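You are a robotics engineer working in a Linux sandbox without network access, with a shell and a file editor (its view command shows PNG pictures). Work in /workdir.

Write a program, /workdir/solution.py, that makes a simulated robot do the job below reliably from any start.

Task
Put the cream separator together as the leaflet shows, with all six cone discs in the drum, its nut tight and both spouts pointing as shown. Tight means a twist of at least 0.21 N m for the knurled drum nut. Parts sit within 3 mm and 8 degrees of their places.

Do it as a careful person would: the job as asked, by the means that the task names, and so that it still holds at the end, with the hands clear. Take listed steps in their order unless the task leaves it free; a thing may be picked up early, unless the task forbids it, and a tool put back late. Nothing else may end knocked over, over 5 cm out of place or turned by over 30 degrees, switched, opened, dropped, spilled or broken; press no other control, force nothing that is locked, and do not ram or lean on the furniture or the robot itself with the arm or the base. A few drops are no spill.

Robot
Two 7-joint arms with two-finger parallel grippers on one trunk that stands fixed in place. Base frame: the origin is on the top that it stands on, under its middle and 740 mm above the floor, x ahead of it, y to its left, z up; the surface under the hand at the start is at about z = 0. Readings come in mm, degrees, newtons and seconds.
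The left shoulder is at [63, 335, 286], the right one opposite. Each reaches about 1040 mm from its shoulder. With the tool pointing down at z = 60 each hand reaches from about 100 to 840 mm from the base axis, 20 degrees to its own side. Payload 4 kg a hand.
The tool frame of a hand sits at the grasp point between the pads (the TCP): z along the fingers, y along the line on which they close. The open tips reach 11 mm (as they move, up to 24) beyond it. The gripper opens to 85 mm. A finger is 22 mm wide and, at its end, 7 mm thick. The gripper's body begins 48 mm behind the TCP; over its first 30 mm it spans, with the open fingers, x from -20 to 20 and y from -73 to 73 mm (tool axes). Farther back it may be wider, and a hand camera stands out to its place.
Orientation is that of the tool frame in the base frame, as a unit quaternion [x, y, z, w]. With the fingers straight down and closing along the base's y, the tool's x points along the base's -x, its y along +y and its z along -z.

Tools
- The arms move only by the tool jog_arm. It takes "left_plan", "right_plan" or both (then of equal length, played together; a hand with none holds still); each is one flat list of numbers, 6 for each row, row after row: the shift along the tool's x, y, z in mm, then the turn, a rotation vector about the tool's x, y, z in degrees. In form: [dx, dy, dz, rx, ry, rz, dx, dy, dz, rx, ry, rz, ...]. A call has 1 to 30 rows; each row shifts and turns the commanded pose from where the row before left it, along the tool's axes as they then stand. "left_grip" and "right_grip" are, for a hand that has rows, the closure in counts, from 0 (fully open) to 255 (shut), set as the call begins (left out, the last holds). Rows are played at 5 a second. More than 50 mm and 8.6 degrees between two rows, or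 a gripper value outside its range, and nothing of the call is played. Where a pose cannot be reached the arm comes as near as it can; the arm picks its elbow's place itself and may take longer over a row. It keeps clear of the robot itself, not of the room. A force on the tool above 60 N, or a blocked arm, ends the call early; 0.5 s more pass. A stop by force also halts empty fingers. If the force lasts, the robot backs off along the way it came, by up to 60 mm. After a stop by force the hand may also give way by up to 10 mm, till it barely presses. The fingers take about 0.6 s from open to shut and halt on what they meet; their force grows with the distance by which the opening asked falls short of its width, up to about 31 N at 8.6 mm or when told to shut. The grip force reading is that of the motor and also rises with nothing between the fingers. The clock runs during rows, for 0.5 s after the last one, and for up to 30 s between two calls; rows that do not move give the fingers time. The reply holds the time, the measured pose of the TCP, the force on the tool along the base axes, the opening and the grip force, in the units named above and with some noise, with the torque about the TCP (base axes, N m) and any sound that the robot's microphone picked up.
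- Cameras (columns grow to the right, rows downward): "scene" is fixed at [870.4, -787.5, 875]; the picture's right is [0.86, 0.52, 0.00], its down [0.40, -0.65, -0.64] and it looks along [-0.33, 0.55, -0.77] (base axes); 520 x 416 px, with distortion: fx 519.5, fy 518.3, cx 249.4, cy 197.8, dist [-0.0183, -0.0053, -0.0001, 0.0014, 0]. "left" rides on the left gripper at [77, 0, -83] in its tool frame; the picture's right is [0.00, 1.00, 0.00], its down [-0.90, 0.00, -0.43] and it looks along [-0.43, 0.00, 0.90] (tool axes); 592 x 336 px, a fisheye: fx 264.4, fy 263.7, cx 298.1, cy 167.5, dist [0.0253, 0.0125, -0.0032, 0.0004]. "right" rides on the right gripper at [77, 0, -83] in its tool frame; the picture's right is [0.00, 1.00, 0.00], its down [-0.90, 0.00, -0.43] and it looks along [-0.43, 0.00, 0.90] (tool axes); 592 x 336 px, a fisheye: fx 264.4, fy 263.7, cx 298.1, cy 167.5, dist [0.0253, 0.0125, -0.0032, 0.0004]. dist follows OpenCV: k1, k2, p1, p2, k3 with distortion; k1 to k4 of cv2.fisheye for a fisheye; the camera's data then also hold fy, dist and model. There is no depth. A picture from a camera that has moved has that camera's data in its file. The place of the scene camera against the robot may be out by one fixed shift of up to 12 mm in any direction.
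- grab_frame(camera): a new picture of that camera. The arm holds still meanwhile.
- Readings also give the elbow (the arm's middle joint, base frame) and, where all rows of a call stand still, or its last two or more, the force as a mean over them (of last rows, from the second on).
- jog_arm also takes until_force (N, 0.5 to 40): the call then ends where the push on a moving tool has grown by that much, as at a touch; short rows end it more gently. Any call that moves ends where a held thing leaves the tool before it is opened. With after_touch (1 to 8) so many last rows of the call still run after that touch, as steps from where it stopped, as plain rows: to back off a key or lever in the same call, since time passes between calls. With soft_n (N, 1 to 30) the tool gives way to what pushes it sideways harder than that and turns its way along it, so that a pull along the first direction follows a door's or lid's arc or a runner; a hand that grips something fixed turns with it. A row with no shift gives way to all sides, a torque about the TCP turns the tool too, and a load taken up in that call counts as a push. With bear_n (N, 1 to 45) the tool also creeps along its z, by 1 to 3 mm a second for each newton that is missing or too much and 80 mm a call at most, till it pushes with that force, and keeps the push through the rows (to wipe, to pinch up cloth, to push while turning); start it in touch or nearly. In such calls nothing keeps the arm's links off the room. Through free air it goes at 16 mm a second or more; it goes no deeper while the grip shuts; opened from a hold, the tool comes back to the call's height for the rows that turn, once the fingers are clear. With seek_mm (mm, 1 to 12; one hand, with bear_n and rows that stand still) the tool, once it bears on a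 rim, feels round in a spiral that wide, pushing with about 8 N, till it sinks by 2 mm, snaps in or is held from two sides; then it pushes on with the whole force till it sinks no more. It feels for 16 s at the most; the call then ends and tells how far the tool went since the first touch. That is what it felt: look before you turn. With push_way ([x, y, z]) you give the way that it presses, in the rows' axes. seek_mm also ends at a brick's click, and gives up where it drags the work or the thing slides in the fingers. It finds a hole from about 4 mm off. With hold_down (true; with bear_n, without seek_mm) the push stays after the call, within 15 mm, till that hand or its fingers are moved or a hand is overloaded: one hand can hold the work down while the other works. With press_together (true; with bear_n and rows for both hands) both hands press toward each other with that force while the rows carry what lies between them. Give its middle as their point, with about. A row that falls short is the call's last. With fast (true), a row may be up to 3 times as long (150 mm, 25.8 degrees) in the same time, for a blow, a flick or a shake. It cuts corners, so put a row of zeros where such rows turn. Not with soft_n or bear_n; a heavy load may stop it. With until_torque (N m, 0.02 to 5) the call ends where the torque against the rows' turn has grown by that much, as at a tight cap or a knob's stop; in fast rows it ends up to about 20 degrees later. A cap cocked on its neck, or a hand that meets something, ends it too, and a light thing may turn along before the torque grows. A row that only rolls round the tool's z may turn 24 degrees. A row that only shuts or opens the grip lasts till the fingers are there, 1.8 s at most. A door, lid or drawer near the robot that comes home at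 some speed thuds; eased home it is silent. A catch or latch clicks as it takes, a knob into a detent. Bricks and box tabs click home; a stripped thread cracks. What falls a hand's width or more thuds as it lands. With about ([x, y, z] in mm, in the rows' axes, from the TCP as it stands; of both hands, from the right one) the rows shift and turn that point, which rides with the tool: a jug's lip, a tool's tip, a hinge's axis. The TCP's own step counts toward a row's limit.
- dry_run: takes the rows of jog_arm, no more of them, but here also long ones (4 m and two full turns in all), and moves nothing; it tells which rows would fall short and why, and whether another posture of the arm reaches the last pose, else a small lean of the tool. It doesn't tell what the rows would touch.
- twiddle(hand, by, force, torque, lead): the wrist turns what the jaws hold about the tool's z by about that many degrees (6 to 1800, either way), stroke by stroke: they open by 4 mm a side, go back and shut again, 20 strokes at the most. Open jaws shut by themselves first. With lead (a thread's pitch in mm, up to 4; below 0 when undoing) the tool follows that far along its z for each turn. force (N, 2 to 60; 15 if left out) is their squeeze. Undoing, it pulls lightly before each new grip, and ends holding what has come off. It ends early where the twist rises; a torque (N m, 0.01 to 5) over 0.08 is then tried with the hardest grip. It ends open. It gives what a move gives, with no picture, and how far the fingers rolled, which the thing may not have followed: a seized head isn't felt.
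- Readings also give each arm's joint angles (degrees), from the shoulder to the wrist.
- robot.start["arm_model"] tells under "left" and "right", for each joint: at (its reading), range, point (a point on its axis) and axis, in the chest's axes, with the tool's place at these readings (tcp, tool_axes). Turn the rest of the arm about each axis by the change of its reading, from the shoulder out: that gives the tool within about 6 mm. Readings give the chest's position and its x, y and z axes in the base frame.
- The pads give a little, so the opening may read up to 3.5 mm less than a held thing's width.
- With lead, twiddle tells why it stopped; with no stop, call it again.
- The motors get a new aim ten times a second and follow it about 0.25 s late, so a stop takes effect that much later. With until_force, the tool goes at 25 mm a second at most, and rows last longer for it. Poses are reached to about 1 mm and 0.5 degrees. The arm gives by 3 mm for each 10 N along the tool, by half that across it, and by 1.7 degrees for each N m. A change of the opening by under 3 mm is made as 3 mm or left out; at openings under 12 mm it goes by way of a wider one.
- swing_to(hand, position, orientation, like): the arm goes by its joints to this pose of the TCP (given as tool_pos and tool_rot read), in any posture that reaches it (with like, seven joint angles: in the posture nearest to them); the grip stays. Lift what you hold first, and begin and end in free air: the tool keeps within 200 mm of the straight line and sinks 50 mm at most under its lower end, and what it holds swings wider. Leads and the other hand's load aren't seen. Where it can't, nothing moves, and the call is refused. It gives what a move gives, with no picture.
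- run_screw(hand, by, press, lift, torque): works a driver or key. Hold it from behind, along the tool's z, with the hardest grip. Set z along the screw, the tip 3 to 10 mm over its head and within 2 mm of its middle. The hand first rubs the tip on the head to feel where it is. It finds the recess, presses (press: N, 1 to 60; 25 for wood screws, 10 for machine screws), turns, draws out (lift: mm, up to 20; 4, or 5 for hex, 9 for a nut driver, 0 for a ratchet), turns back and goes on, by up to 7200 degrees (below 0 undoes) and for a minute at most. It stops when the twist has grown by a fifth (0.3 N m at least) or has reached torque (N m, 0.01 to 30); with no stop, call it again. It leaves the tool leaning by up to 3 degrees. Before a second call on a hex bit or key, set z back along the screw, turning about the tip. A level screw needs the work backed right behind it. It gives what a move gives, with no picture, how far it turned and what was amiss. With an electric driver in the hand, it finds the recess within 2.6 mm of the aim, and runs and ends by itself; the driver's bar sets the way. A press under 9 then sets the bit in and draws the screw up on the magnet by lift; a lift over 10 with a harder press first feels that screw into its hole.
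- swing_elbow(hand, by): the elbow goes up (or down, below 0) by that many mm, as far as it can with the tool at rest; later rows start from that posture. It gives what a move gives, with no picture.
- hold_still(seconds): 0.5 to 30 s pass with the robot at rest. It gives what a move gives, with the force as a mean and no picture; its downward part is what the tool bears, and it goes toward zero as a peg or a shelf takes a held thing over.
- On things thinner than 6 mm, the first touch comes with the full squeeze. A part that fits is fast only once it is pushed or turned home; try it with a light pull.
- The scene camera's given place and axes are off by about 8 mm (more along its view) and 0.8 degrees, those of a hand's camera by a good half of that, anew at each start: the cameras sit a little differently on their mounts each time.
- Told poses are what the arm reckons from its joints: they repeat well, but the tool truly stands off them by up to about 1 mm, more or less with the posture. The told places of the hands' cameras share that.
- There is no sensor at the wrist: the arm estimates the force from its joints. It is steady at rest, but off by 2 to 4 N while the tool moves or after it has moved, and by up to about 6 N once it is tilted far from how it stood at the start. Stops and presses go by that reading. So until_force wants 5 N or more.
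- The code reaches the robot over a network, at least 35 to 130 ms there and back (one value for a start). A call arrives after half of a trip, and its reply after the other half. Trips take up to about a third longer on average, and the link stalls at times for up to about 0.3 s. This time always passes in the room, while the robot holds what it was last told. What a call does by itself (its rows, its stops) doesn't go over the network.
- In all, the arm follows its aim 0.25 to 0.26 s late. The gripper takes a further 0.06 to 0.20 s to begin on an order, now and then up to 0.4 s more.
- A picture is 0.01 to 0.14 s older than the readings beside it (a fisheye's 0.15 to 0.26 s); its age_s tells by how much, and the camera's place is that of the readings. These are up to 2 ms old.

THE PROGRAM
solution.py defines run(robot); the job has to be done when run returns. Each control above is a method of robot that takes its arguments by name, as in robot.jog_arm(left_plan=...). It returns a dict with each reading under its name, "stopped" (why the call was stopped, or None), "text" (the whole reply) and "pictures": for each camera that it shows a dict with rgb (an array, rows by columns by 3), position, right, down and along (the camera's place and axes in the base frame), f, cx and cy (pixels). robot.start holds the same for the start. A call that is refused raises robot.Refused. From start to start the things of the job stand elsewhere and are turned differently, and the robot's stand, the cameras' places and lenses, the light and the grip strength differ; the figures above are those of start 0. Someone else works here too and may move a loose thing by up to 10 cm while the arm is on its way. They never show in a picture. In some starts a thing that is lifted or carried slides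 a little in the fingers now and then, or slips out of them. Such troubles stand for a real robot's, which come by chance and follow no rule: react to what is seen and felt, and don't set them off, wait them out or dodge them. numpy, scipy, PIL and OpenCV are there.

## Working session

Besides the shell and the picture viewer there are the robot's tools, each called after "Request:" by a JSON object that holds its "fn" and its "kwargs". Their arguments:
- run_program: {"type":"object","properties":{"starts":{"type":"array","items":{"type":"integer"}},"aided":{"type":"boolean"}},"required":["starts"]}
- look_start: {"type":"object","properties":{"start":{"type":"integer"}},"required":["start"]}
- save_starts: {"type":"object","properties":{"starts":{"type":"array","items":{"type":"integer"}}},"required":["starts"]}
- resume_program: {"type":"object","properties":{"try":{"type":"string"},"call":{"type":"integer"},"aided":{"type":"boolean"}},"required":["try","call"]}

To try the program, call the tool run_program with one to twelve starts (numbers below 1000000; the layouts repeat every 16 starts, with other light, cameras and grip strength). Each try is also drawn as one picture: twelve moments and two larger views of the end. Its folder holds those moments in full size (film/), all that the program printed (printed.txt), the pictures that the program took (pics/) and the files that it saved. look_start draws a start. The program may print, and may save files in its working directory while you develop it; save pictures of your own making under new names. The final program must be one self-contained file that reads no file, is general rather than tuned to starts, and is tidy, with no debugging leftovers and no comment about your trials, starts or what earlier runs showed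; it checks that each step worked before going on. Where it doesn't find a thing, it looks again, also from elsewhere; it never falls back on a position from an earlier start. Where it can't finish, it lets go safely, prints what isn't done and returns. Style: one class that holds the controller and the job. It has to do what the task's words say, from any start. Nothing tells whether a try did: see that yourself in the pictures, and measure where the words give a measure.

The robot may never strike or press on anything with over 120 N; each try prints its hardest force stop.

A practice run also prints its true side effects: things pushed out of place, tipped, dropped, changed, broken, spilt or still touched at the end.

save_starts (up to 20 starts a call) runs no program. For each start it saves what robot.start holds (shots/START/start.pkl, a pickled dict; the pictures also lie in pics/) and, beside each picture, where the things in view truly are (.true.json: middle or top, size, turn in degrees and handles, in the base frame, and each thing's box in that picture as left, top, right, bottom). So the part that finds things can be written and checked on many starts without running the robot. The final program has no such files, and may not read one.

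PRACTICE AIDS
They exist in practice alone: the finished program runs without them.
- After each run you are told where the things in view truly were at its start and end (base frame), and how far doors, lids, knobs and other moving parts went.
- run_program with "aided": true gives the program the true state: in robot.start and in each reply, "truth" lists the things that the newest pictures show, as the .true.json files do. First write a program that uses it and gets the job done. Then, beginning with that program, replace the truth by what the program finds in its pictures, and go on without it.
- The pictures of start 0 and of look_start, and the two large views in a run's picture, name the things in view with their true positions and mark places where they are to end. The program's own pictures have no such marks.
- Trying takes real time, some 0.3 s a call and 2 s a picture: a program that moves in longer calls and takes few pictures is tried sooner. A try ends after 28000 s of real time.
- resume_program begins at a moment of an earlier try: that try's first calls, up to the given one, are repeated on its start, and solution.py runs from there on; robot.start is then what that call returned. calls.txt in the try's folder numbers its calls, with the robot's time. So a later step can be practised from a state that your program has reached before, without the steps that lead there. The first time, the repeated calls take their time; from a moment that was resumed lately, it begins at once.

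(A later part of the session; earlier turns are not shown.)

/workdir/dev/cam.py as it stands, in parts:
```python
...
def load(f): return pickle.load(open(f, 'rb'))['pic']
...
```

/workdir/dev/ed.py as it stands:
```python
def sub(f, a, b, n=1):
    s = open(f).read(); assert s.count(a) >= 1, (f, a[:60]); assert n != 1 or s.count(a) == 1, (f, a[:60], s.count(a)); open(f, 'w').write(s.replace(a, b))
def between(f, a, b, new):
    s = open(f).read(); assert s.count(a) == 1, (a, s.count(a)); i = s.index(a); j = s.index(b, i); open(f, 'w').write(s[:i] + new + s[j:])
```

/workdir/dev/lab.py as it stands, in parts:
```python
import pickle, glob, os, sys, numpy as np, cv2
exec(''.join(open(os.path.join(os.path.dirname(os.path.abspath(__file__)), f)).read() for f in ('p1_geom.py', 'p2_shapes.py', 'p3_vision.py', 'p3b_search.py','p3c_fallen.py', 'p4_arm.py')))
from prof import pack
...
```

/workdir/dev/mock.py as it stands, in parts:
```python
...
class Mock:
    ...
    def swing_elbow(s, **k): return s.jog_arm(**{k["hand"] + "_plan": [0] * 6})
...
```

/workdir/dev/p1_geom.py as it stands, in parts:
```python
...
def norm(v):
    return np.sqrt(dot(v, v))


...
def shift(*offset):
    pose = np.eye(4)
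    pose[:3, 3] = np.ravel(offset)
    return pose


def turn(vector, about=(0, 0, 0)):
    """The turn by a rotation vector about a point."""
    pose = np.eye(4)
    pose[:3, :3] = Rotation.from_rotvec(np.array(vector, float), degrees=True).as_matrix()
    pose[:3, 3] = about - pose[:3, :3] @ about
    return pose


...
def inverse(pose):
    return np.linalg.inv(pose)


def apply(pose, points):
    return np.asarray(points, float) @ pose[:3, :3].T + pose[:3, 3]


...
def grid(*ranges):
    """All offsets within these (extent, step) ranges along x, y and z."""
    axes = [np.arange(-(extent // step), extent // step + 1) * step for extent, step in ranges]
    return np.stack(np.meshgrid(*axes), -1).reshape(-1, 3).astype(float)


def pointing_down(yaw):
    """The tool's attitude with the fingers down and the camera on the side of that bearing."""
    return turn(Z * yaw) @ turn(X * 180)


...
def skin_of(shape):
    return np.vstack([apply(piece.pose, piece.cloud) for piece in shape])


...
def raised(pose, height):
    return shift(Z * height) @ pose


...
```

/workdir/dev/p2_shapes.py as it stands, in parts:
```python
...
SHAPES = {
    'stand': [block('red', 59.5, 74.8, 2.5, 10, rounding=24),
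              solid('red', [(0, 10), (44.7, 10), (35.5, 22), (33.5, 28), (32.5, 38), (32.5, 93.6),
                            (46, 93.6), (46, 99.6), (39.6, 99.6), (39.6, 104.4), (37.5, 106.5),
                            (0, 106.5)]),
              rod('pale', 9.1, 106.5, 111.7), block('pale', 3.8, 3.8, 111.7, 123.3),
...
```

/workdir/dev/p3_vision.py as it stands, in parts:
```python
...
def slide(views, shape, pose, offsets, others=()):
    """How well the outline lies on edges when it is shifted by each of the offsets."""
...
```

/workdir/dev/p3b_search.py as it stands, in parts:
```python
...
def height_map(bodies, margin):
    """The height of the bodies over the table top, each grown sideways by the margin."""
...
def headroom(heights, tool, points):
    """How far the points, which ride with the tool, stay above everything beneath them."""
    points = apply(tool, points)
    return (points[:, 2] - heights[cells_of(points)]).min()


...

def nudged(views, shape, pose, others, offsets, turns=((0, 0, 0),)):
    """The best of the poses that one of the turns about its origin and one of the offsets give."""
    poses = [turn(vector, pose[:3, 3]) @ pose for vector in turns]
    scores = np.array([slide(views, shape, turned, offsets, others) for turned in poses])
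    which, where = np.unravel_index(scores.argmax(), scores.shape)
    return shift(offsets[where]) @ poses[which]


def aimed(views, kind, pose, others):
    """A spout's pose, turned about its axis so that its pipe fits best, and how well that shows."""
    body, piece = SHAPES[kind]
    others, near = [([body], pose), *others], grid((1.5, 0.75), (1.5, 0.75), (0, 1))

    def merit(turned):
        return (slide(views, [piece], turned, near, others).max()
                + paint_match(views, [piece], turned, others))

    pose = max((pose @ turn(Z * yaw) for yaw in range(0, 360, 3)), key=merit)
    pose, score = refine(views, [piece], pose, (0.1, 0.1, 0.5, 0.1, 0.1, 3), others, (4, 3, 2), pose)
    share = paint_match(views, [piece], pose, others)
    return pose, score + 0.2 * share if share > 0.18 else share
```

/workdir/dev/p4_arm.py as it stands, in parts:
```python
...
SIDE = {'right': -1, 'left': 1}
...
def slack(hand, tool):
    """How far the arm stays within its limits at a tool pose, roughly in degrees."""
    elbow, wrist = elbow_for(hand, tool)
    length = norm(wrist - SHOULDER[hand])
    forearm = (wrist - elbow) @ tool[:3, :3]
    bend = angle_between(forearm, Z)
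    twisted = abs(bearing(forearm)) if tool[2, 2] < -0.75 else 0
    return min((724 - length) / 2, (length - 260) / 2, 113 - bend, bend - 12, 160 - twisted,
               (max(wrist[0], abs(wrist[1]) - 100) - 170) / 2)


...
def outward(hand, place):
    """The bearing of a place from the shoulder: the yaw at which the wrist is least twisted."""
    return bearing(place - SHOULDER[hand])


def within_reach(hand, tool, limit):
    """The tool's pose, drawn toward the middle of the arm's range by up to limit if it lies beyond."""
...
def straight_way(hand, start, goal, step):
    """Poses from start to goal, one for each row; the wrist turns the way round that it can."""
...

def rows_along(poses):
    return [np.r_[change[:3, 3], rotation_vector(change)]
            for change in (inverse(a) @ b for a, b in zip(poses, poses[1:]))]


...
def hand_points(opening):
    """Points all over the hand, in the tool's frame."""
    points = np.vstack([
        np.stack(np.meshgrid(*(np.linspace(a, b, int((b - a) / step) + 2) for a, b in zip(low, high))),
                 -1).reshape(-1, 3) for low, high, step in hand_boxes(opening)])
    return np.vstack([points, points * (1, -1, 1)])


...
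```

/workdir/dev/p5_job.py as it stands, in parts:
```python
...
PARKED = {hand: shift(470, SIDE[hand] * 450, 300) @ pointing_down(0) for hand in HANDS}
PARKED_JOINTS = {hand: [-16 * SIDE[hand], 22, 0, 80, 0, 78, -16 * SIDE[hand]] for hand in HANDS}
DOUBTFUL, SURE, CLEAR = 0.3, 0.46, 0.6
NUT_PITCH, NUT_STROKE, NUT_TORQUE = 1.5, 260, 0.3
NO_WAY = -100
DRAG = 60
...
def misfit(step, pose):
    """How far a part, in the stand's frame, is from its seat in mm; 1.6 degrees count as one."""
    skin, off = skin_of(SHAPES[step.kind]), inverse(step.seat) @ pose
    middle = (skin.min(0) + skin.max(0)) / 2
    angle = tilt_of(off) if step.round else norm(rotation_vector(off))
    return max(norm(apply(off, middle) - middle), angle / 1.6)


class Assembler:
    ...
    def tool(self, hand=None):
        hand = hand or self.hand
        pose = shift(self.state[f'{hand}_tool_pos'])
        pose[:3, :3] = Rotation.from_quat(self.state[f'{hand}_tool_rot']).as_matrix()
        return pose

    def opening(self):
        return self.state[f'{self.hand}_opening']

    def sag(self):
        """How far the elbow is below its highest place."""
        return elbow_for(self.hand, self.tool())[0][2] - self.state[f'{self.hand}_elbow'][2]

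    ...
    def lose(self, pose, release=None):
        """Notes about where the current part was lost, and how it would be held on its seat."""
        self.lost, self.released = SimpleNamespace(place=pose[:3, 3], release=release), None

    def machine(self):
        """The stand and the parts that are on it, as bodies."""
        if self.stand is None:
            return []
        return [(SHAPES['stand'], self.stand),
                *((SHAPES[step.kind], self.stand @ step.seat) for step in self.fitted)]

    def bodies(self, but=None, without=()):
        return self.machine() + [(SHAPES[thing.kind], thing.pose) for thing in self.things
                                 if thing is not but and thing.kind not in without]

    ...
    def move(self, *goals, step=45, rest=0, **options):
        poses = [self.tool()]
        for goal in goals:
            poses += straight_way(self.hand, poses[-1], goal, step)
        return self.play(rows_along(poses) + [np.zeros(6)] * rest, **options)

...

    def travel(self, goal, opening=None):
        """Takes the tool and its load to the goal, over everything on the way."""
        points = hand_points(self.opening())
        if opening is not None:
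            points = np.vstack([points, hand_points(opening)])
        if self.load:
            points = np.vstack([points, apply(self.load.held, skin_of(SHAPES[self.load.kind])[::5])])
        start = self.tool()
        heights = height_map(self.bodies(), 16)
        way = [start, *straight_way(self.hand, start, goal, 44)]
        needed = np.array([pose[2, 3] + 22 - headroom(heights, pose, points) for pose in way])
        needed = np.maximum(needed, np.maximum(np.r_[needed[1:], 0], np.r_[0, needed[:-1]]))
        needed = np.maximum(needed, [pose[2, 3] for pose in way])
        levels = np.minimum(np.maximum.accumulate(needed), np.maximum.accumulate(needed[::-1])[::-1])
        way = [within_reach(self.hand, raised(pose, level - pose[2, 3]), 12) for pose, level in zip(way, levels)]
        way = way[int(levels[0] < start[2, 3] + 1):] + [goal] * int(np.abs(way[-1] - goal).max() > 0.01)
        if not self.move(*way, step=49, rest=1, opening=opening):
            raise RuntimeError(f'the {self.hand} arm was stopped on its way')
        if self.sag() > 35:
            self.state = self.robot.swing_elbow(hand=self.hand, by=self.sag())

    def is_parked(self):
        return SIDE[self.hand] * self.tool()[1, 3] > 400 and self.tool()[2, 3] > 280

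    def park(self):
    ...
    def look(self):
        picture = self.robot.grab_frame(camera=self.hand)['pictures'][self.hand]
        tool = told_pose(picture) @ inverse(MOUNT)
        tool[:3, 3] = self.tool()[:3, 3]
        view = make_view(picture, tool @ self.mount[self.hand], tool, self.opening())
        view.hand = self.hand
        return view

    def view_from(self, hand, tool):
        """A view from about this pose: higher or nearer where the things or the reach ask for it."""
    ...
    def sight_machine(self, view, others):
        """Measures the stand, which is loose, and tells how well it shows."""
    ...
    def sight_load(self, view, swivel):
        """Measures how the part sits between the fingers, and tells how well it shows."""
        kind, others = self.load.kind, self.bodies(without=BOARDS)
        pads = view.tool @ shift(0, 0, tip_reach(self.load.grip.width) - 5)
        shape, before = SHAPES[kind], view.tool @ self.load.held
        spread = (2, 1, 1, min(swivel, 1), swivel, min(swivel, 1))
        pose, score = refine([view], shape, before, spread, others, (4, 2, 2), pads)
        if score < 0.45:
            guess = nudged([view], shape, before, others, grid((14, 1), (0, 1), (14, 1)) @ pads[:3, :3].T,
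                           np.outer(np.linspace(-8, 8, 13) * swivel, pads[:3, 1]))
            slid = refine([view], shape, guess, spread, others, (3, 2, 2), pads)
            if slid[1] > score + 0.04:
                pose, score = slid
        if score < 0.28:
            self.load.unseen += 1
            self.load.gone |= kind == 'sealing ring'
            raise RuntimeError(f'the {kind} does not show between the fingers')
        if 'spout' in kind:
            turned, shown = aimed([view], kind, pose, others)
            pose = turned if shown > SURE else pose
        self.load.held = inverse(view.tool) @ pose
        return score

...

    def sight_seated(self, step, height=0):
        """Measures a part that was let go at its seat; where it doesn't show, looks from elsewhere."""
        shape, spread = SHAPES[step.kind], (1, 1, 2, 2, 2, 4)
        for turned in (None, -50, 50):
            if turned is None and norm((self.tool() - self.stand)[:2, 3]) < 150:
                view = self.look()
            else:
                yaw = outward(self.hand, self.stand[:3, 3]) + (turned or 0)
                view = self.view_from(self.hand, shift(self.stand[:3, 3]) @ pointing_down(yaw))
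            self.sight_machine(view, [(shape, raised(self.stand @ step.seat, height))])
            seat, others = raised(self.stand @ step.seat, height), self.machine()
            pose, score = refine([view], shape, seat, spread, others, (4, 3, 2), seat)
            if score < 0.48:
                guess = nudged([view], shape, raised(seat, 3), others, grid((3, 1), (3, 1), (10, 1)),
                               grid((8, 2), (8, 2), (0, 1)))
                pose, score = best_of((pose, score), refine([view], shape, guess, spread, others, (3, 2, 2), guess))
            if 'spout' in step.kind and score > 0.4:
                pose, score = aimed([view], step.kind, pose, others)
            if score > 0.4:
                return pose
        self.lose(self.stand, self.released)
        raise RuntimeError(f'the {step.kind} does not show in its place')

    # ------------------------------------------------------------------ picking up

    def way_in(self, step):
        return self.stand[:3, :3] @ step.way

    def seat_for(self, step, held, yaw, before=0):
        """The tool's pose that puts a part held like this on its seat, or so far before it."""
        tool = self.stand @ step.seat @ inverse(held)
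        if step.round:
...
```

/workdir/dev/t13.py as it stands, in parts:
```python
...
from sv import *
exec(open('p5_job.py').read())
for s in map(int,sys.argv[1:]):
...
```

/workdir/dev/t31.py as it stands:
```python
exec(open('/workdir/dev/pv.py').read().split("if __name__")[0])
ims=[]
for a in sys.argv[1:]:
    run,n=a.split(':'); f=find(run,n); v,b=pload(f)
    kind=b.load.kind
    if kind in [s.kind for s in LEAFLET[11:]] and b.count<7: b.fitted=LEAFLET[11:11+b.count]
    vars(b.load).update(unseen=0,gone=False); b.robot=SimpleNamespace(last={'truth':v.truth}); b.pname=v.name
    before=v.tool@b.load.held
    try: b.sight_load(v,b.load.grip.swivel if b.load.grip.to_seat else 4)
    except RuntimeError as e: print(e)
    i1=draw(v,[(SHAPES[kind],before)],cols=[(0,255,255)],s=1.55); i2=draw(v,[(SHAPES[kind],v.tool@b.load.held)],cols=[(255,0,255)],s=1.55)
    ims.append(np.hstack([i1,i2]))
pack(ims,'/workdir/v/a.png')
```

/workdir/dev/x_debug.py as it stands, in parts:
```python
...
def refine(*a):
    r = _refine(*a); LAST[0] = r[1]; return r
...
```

View /workdir/v/a.png

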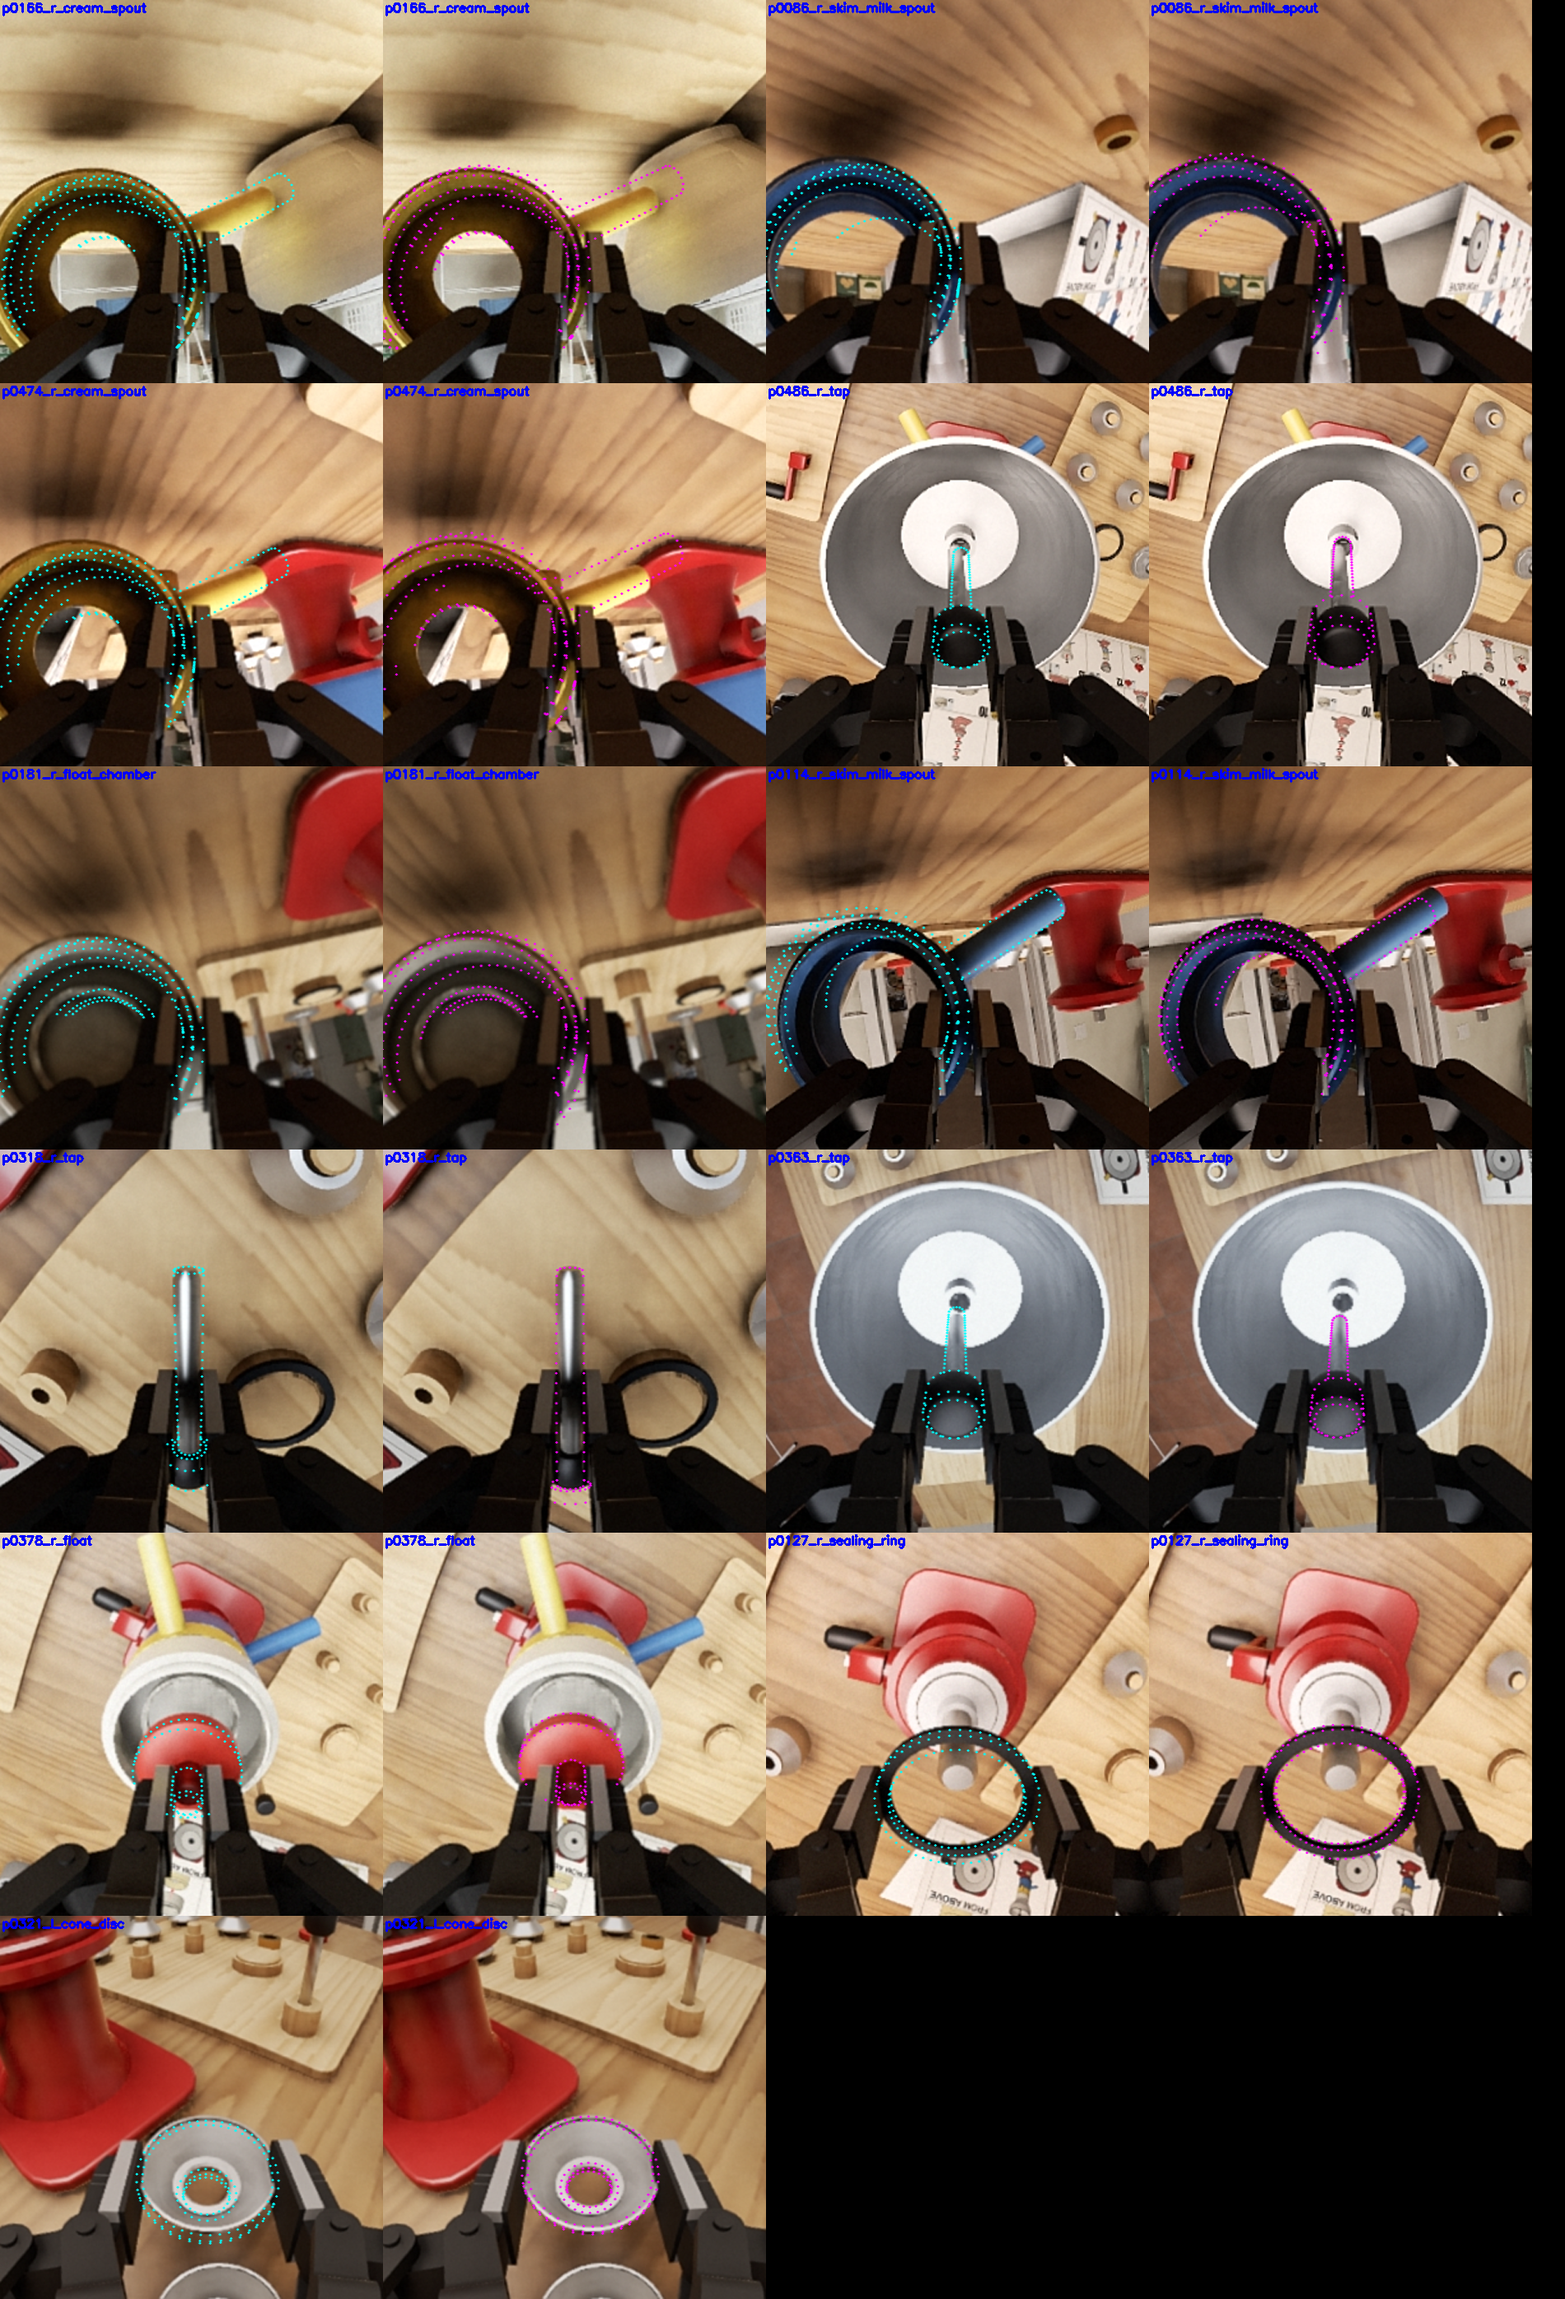

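```bash
cd /workdir/dev; export OMP_NUM_THREADS=1 OPENBLAS_NUM_THREADS=1; mkdir -p old/c11; cp p*.py x_debug.py old/c11/
cat > /tmp/e1.py <<'EOF'
import sys; sys.path.insert(0,'/workdir/dev')
from ed import *
between('p3b_search.py','def nudged(','def aimed(','''def nudged(views, shape, pose, others, offsets, turns=((0, 0, 0),), about=None, toll=0):
    """The best of the poses that one of the turns and one of the offsets give.

    about: the point about which it turns, if not its origin. toll: what each mm of offset costs.
    """
    poses = [turn(vector, pose[:3, 3] if about is None else about) @ pose for vector in turns]
    scores = np.array([slide(views, shape, turned, offsets, others) for turned in poses])
    which, where = np.unravel_index((scores - toll * norm(offsets)).argmax(), scores.shape)
    return shift(offsets[where]) @ poses[which]


''')
between('p5_job.py','        spread = (2, 1, 1, min(swivel, 1), swivel, min(swivel, 1))\n','        if score < 0.28:','''        spread, axes, pinch = (2, 1, 1, 1, swivel, min(swivel, 1)), pads[:3, :3].T, pads[:3, 3]
        pose, score = refine([view], shape, before, spread, others, (4, 2, 2), pads)
        tilted = grid((2, 1), (1, 1), (2, 1)), grid((9, 3), (2 * swivel, 3), (6, 3))
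        slid = grid((14, 1), (0, 1), (14, 1)), grid((0, 1), (8 * swivel, 4), (0, 1))
        bar = score + 0.03
        for offsets, turns in (tilted, slid) if score < 0.45 else ():
            guess = nudged([view], shape, before, others, offsets @ axes, turns @ axes, pinch, TOLL)
            fit = refine([view], shape, guess, spread, others, (3, 2, 2), pads)
            worth = fit[1] - TOLL * norm(apply(fit[0] @ inverse(before), pinch) - pinch)
            if worth > bar:
                (pose, score), bar = fit, worth
''')
sub('p5_job.py','DOUBTFUL, SURE, CLEAR = 0.3, 0.46, 0.6\n','DOUBTFUL, SURE, CLEAR = 0.3, 0.46, 0.6\nTOLL = 0.007\n')
EOF
python3 /tmp/e1.py; time python3 t31.py 043_start85:166 043_start93:86 043_start93:474 043_start89:486 043_start90:181 043_start89:114 045_start96:318 045_start96:363 037_start49:378 043_start87:127 043_start88:321 2>&1 | cut -c1-220
```

```text
  held 0.47 d [ 8.1 -6.5 -3.8] [ 4.2  6.2 10.3] open 7.6 p0166_r_cream_spout ['T[480.0, 268.0, 78.0] y101.0 t89 z[3.0, 153.0]'] [504.7 250.1  79.7]
  held 0.46 d [  9.5 -12.4  -7.4] [10.   3.7  6. ] open 8.0 p0086_r_skim_milk_spout ['T[269.0, -61.0, 73.0] y-64.0 t87 z[-6.0, 151.0]'] [ 252.3 -102.    73.4]
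  held 0.36 d [ 7.1 -6.6 -1.2] [9.1 6.  6.1] open 7.7 p0474_r_cream_spout ['T[333.0, -117.0, 69.0] y7.0 t90 z[-6.0, 143.0]'] [ 318.3 -145.4   69.6]
  held 0.49 d [-0.2 -3.  -0. ] [1.5 0.  0. ] open 21.9 p0486_r_tap [] [ 517.4 -184.3  278.7]
  held 0.51 d [ 4.7 -6.1 -4.6] [9.2 0.4 6.3] open 8.4 p0181_r_float_chamber ['T[344.0, -78.0, 75.0] y-19.0 t89 z[24.0, 126.0]'] [336.5 -97.8  73.9]
  held 0.52 d [-9.3  5.  -2.1] [ 0.  -5.2 -5.3] open 11.1 p0114_r_skim_milk_spout ['T[338.0, -112.0, 68.0] y-153.0 t92 z[-14.0, 149.0]'] [ 332.4 -152.5   83.8]
  held 0.35 d [-0.  -0.4 -0.6] [ 0.   0.8 -0.2] open 8.6 p0318_r_tap [] [ 521.3 -318.9   47. ]
  held 0.34 d [-0.2 -0.   0. ] [ 0. -0.  0.] open 21.6 p0363_r_tap [] [ 527.9 -190.4  278.5]
  held 0.61 d [0.7 0.4 4.3] [0.1 0.3 0. ] open 11.2 p0378_r_float ['T[551.0, -84.0, 264.0] y-117.0 t0 z[250.0, 278.0]'] [551.8 -83.3 251. ]
  held 0.58 d [ 0.4 -0.2  2.6] [-2.4 -0.4 -6. ] open 56.1 p0127_r_sealing_ring ['T[522.0, -86.0, 208.0] y103.0 t2 z[205.0, 211.0]'] [521.6 -85.6 206.6]
  held 0.53 d [ 1.7 -0.1  2.3] [-3.  -0.1  0.1] open 45.2 p0321_l_cone_disc [] [ 408.1 -156.4   48.1]
real	0m12.943s
user	0m12.315s
sys	0m0.623s
```

View /workdir/v/a.png

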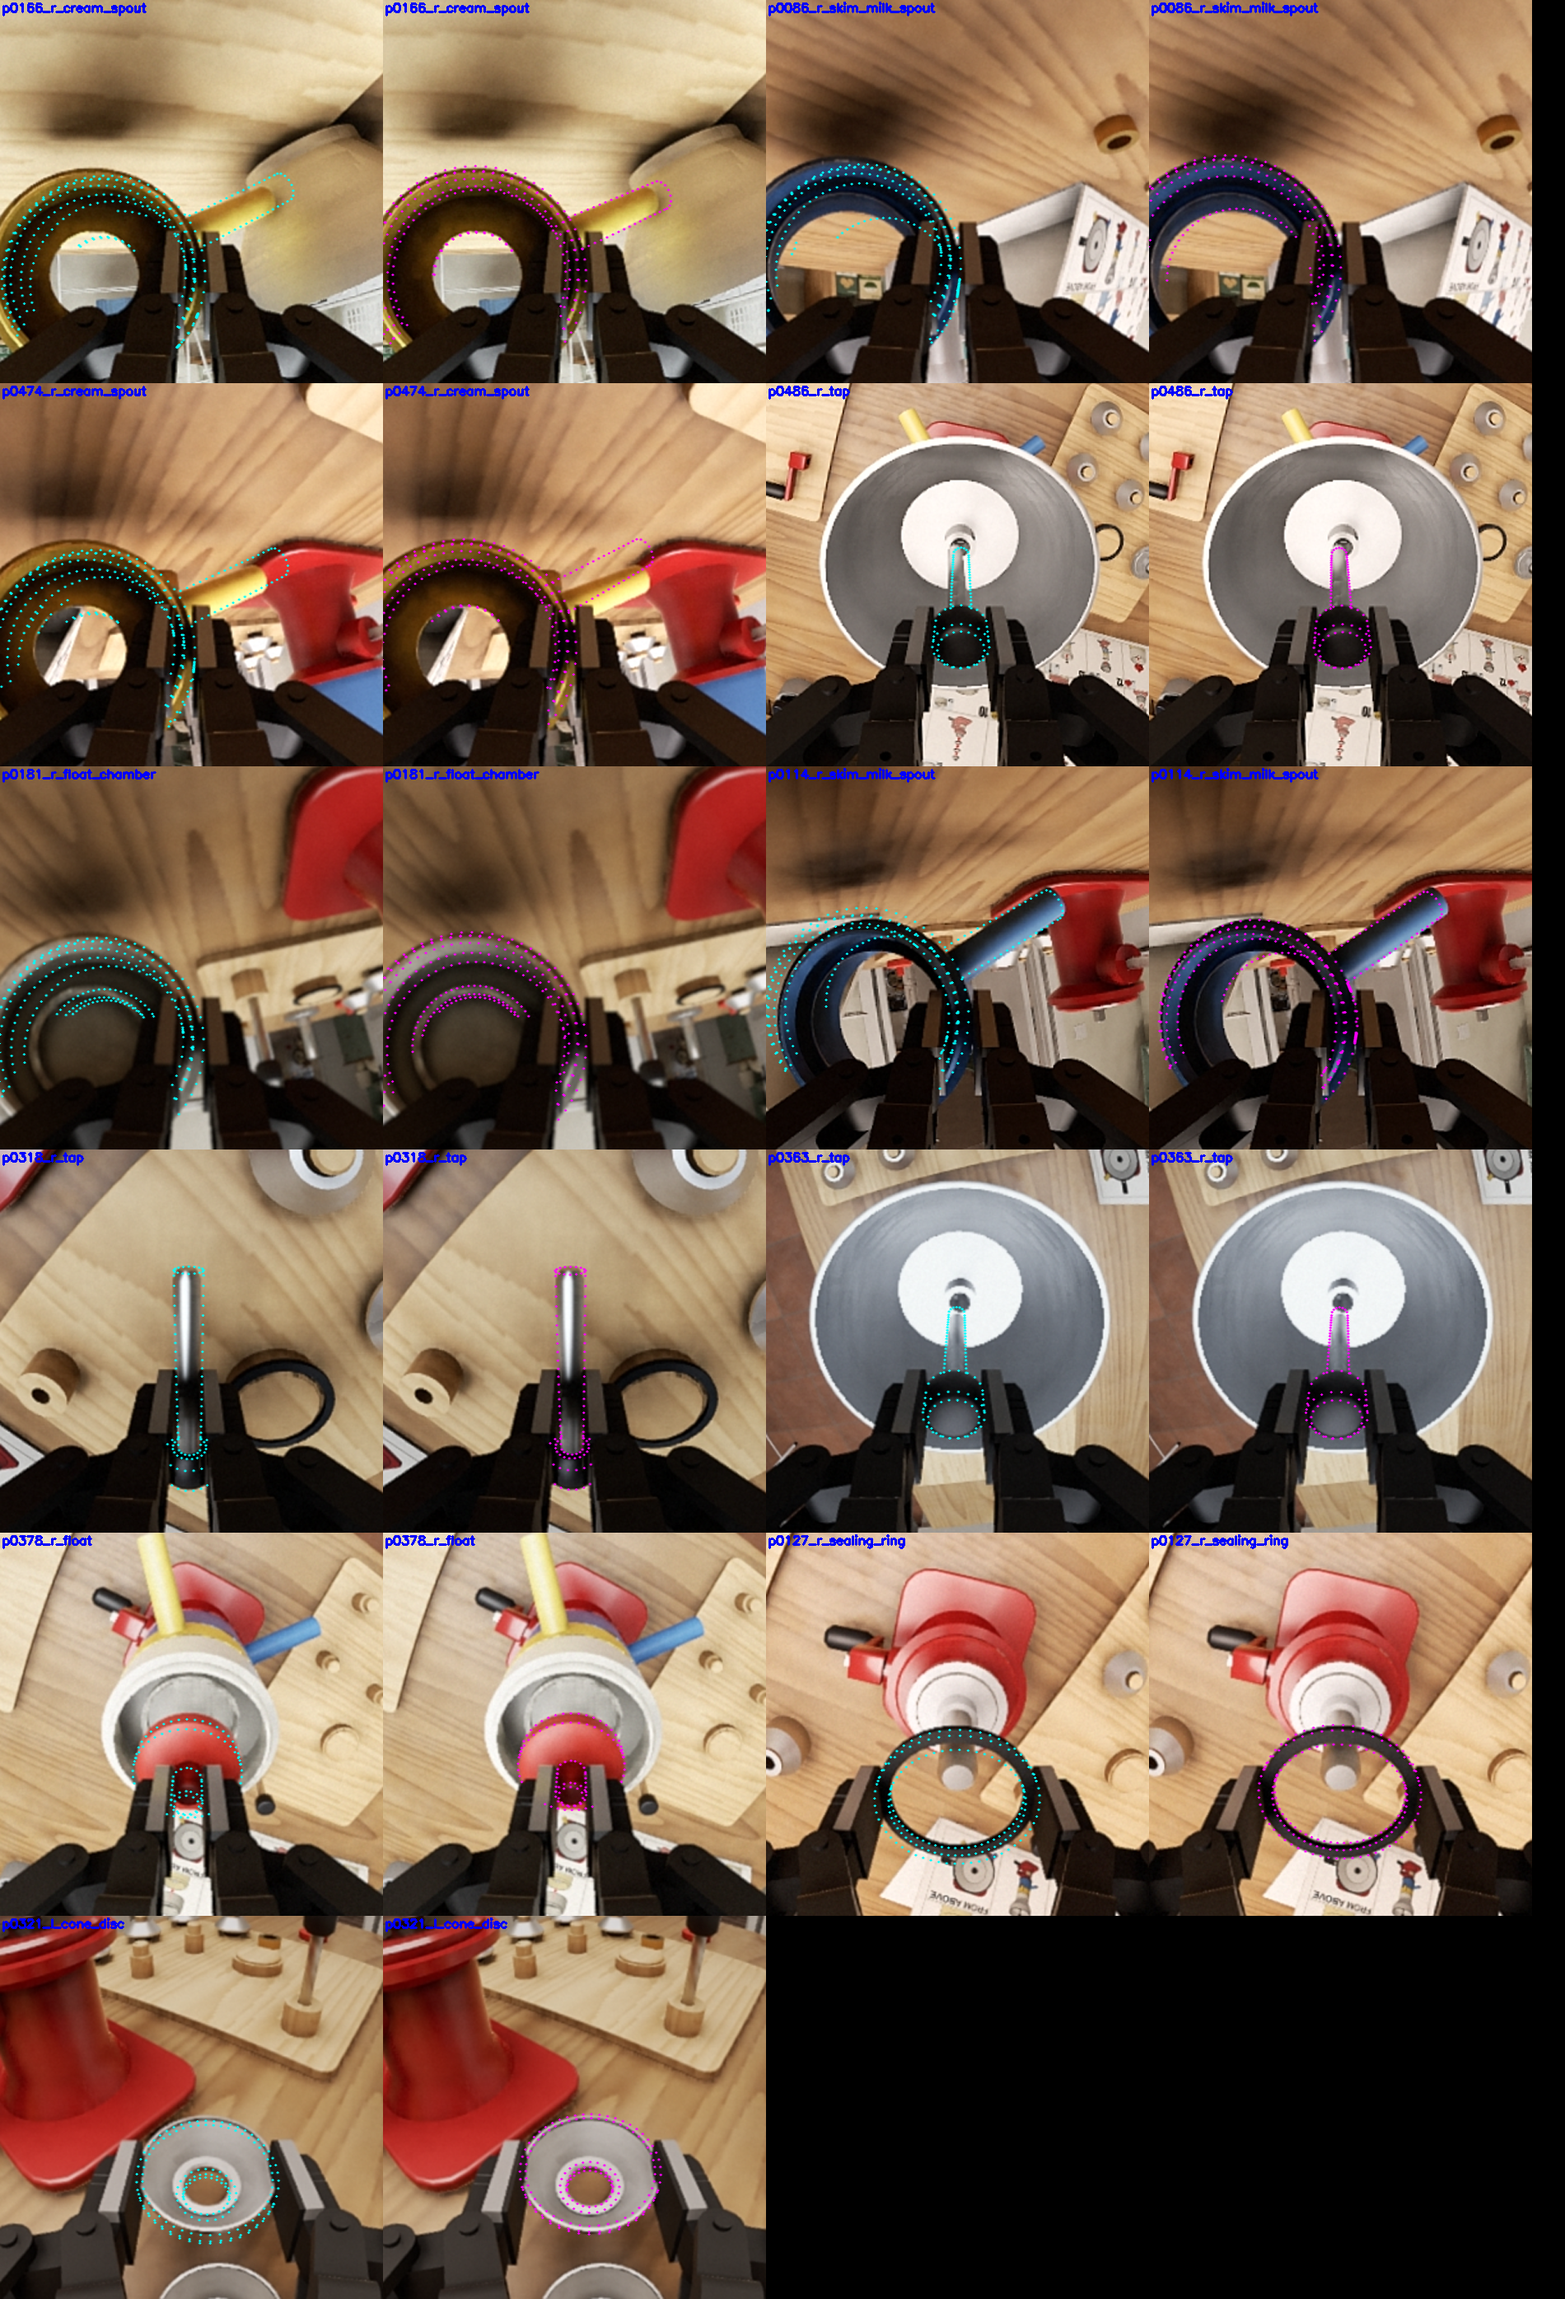

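```bash
cd /workdir/dev; export OMP_NUM_THREADS=1 OPENBLAS_NUM_THREADS=1
cat > /tmp/e2.py <<'EOF'
import sys; sys.path.insert(0,'/workdir/dev')
from ed import *
between('p5_job.py','    def sight_seated(','    # ------------------------------------------------------------------ picking up','''    def sight_seated(self, step, height=0):
        """Measures a part that was let go at its seat; in doubt, looks from elsewhere too."""
        shape, spread, views = SHAPES[step.kind], (1, 1, 2, 2, 2, 4), []
        for turned in (None, -50, 50):
            if turned is None and norm((self.tool() - self.stand)[:2, 3]) < 150:
                views.append(self.look())
            else:
                yaw = outward(self.hand, self.stand[:3, 3]) + (turned or 0)
                views.append(self.view_from(self.hand, shift(self.stand[:3, 3]) @ pointing_down(yaw)))
            self.sight_machine(views[-1], [(shape, raised(self.stand @ step.seat, height))])
            seat, others = raised(self.stand @ step.seat, height), self.machine()
            pose, score = refine(views, shape, seat, spread, others, (4, 3, 2), seat)
            if score < 0.48:
                guess = nudged(views, shape, seat, others, grid((3, 1), (3, 1), (7, 1)) + (6 - height / 2) * Z,
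                               grid((8, 2), (8, 2), (0, 1)), toll=TOLL)
                askew, shown = refine(views, shape, guess, spread, others, (3, 2, 2), guess)
                if shown - TOLL * norm((askew - seat)[:3, 3]) > score:
                    pose, score = askew, shown
            if 'spout' in step.kind and score > 0.4:
                pose, score = aimed(views, step.kind, pose, others)
            home = misfit(step, inverse(self.stand) @ raised(pose, -height)) < step.leeway + height / 2
            if score > 0.4 and (home or len(views) > 1):
                return pose
        self.lose(self.stand, self.released)
        raise RuntimeError(f'the {step.kind} does not show in its place')

''')
between('p5_job.py','    def travel(self','    def is_parked(','''    def travel(self, goal, opening=None):
        """Takes the tool and its load to the goal, over everything on the way."""
        points = hand_points(self.opening())
        if opening is not None:
            points = np.vstack([points, hand_points(opening)])
        if self.load:
            points = np.vstack([points, apply(self.load.held, skin_of(SHAPES[self.load.kind])[::5])])
        hand, heights = self.hand, height_map(self.bodies(), 16)
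        way = way_over(hand, self.tool(), goal, heights, points)
        if not is_passable(hand, way):
            round_about = way_over(hand, self.tool(), PARKED[hand], heights, points)
            round_about += way_over(hand, PARKED[hand], goal, heights, points)
            way = round_about if is_passable(hand, round_about) else way
        if not self.move(*way, step=49, rest=1, opening=opening):
            raise RuntimeError(f'the {hand} arm was stopped on its way')
        if self.sag() > 35:
            self.state = self.robot.swing_elbow(hand=hand, by=self.sag())

    def can_get_to(self, hand, tool):
        """Whether an open hand can come to a pose from its parking place, and so go back too."""
        heights = height_map(self.bodies(), 16)
        return is_passable(hand, way_over(hand, PARKED[hand], tool, heights, hand_points(85)))

''')
sub('p4_arm.py','''def rows_along(poses):''','''def way_over(hand, start, goal, heights, points):
    """Poses that lead the tool, and the points that ride with it, over a height map to the goal."""
    way = [start, *straight_way(hand, start, goal, 44)]
    needed = np.array([pose[2, 3] + 22 - headroom(heights, pose, points) for pose in way])
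    needed = np.maximum(needed, np.maximum(np.r_[needed[1:], 0], np.r_[0, needed[:-1]]))
    needed = np.maximum(needed, [pose[2, 3] for pose in way])
    levels = np.minimum(np.maximum.accumulate(needed), np.maximum.accumulate(needed[::-1])[::-1])
    way = [within_reach(hand, raised(pose, level - pose[2, 3]), 12) for pose, level in zip(way, levels)]
    return way[int(levels[0] < start[2, 3] + 1):] + [goal] * int(np.abs(way[-1] - goal).max() > 0.01)


def is_passable(hand, way):
    return all(slack(hand, pose) > -2 for pose in way)


def rows_along(poses):''')
sub('p4_arm.py','''    return min((724 - length) / 2, (length - 260) / 2, 113 - bend, bend - 12, 160 - twisted,
               (max(wrist[0], abs(wrist[1]) - 100) - 170) / 2)''','''    from_trunk = max(wrist[0], abs(wrist[1]) - 100) - 170
    from_other_arm = min(SIDE[hand] * wrist[1], SIDE[hand] * tool[1, 3]) + 250
    return min(min(724 - length, length - 260, from_trunk, from_other_arm) / 2,
               113 - bend, bend - 12, 160 - twisted)''')
EOF
python3 /tmp/e2.py; grep -n "would meet\|out of reach\|fell short\|at its end" ../runs/04[35]*/log.txt ../runs/037*/log.txt | cut -c1-330 | awk -F: '{c[$1]++; if (c[$1]<=2) print}'
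```

```text
../runs/045_start100/log.txt:188:   ![234] left hand out of reach, approached as far as the arm can: row 14 (row 14: joint 4, 6 at its end (1 is at the shoulder); short by 42.0 mm and 4.0 degrees)
../runs/045_start100/log.txt:227:   ![315] left hand out of reach, approached as far as the arm can: row 14 (row 14: joint 4, 6 at its end (1 is at the shoulder); short by 40.0 mm and 4.0 degrees)
../runs/045_start96/log.txt:57:   ![79] right hand out of reach, approached as far as the arm can: row 21 (row 21: joint 5, 7 at its end (1 is at the shoulder); short by 1.0 mm and 5.0 degrees)
../runs/045_start97/log.txt:115:   ![129] left hand out of reach, approached as far as the arm can: row 1
../runs/045_start98/log.txt:229:   ![263] left hand out of reach, approached as far as the arm can: row 25 (row 25: the arm would meet the other arm; short by 9.0 mm and 2.0 degrees)
../runs/045_start98/log.txt:242:   ![277] left hand out of reach, approached as far as the arm can: row 20 (row 20: joint 4, 6 at its end (1 is at the shoulder); short by 13.0 mm and 2.0 degrees)
../runs/045_start99/log.txt:89:   ![93] right hand out of reach, approached as far as the arm can: row 3 (row 3: joint 4 at its end (1 is at the shoulder); short by 20.0 mm and 4.0 degrees)
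../runs/045_start99/log.txt:94:   ![95] right hand out of reach, approached as far as the arm can: row 1
```

```bash
cd /workdir/runs; sed -n 78,100p 045_start99/log.txt | cut -c1-260; echo; sed -n 52,62p 045_start96/log.txt | cut -c1-260; echo; sed -n 110,120p 045_start97/log.txt | cut -c1-260
```

```text
  shut 8.0
  picked r pos [475.5, 11.6, 75.6] open 8.0 27.9 q [36, 58, 3, 58, -10, 83, -19] elb 1 n 84
  held 0.59 d [-0.6 -0.1  0.4] [ 0.1 -0.5  0.1] open 8.0 p0087_r_crank ['T[514.0, -61.0, 46.0] y89.0 t1 z[8.0, 85.0]'] [512.7 -94.3  72.3]
  stand 0.61 d [1.  0.4 0.1] yaw 88.7 ['T[510.0, -180.0, 62.0] y89.0 t0 z[0.0, 124.0]']
   ![89] stopped in row 9 (right hand): touch
  push short 2.4 off [-0.2  2.4 -0.5] F [-1.7, 2.0, -1.7] n 89
  stand 0.62 d [-0.2  0.4 -0.1] yaw 88.7 ['T[510.0, -180.0, 62.0] y89.0 t0 z[0.0, 124.0]']
  check 0.70 [-0.1 -0.4  0.5] z[ 2.4 -0.3] yaw 0.3 misfit 1.6 p0092_r_crank ['T[513.0, -108.0, 47.0] y89.0 t2 z[8.0, 87.0]']
== snap 92 t=223.3 cpu=84 crank
-- 1 drum bottom
  plan right merit 53.3 wide 34 grip 16/57 lean 0 [ 667.6 -245.1   81.6] z[0. 0.] yaw 15.0
   ![93] right hand out of reach, approached as far as the arm can: row 3 (row 3: joint 4 at its end (1 is at the shoulder); short by 20.0 mm and 4.0 degrees)
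Trying again: the right arm was stopped on its way.
  trouble r pos [460.7, -127.4, 151.3] open 19.2 0.1 q [52, 45, -10, 144, -61, -77, -4] elb -5 n 93
    ['T[668.0, -244.0, 42.0] y-31.0 t0 z[0.0, 83.0]']
== snap 93 t=225.3 cpu=84 trouble
   ![95] right hand out of reach, approached as far as the arm can: row 1
  unfold r pos [469.9, -449.5, 298.5] open 19.2 0.0 q [-54, 27, -58, 86, -157, -79, 174] elb -26 n 95
  unfolded r pos [470.0, -449.3, 299.9] open 19.2 0.1 q [-2, 17, 19, 88, -5, 75, 22] elb -3 n 96
-- 1 drum bottom
  plan right merit 52.9 wide 34 grip 16/57 lean 0 [ 667.6 -245.1   81.6] z[0. 0.] yaw -15.0
  fit drum bottom 0.75 [ 667.7 -245.     0. ] z[ 0. -0.] yaw -0.0
  moved 0.2  loc p0098_r_drum_bottom ['T[668.0, -244.0, 42.0] y-31.0 t0 z[0.0, 83.0]']

  offered r pos [420.8, -22.5, 435.5] open 67.3 33.8 q [30, -10, 1, 134, -130, 23, -58] elb -1 n 73
  taker l pos [389.1, 75.5, 468.8] open 85.0 0.1 q [5, -21, -4, 134, -94, 38, -17] elb 0 n 73
  offered 0.55 d [-1. -2. -1.] [ 1.3  0.1 -2.8] p0073_r_skim_milk_spout ['T[471.0, 12.0, 449.0] y155.0 t73 z[376.0, 522.0]'] [449.7   5.  440.9]
  push short 0.1 off [-0.5  0.2 -0.9] F [-0.2, 2.2, 0.1] n 75
  shut 78.8
   ![79] right hand out of reach, approached as far as the arm can: row 21 (row 21: joint 5, 7 at its end (1 is at the shoulder); short by 1.0 mm and 5.0 degrees)
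  held 0.52 d [10.7 -0.2  0.2] [0.4 9.2 5.5] open 78.8 p0081_l_skim_milk_spout ['T[473.0, 16.0, 447.0] y151.0 t68 z[376.0, 518.0]'] [478.8 -17.4 423.1]
  handed l pos [427.8, 32.3, 451.9] open 78.8 35.6 q [8, -10, -9, 129, -104, 34, -6] elb -1 n 81
Trying again: the skim milk spout needed another grip.
  trouble l pos [427.8, 32.3, 451.9] open 78.8 35.6 q [8, -10, -9, 129, -104, 34, -6] elb -1 n 81
    ['T[473.0, 16.0, 447.0] y151.0 t68 z[376.0, 518.0]']

  trouble r pos [549.7, 60.5, 143.8] open 23.1 0.1 q [26, 54, -31, 56, 26, 75, -21] elb -17 n 124
    ['T[547.0, 87.0, 31.0] y124.0 t10 z[-3.0, 66.0]']
== snap 124 t=310.9 cpu=98 trouble
-- 1 cream spout
  HUNT [530.  94.  91.]
   ![129] left hand out of reach, approached as far as the arm can: row 1
  unfold l pos [471.0, 450.3, 299.5] open 85.2 0.1 q [137, -19, 147, 88, 10, 76, 9] elb -5 n 131
  unfolded l pos [469.8, 449.9, 300.2] open 85.2 0.0 q [-32, 18, -22, 87, 7, 75, 9] elb -4 n 132
  anyhow e18 0.72 [539.  65.  30.] tilt 10
  anyhow e10 0.78 [539.  65.  30.] tilt 9
  examined 0.78 p0144_l_cream_spout
```

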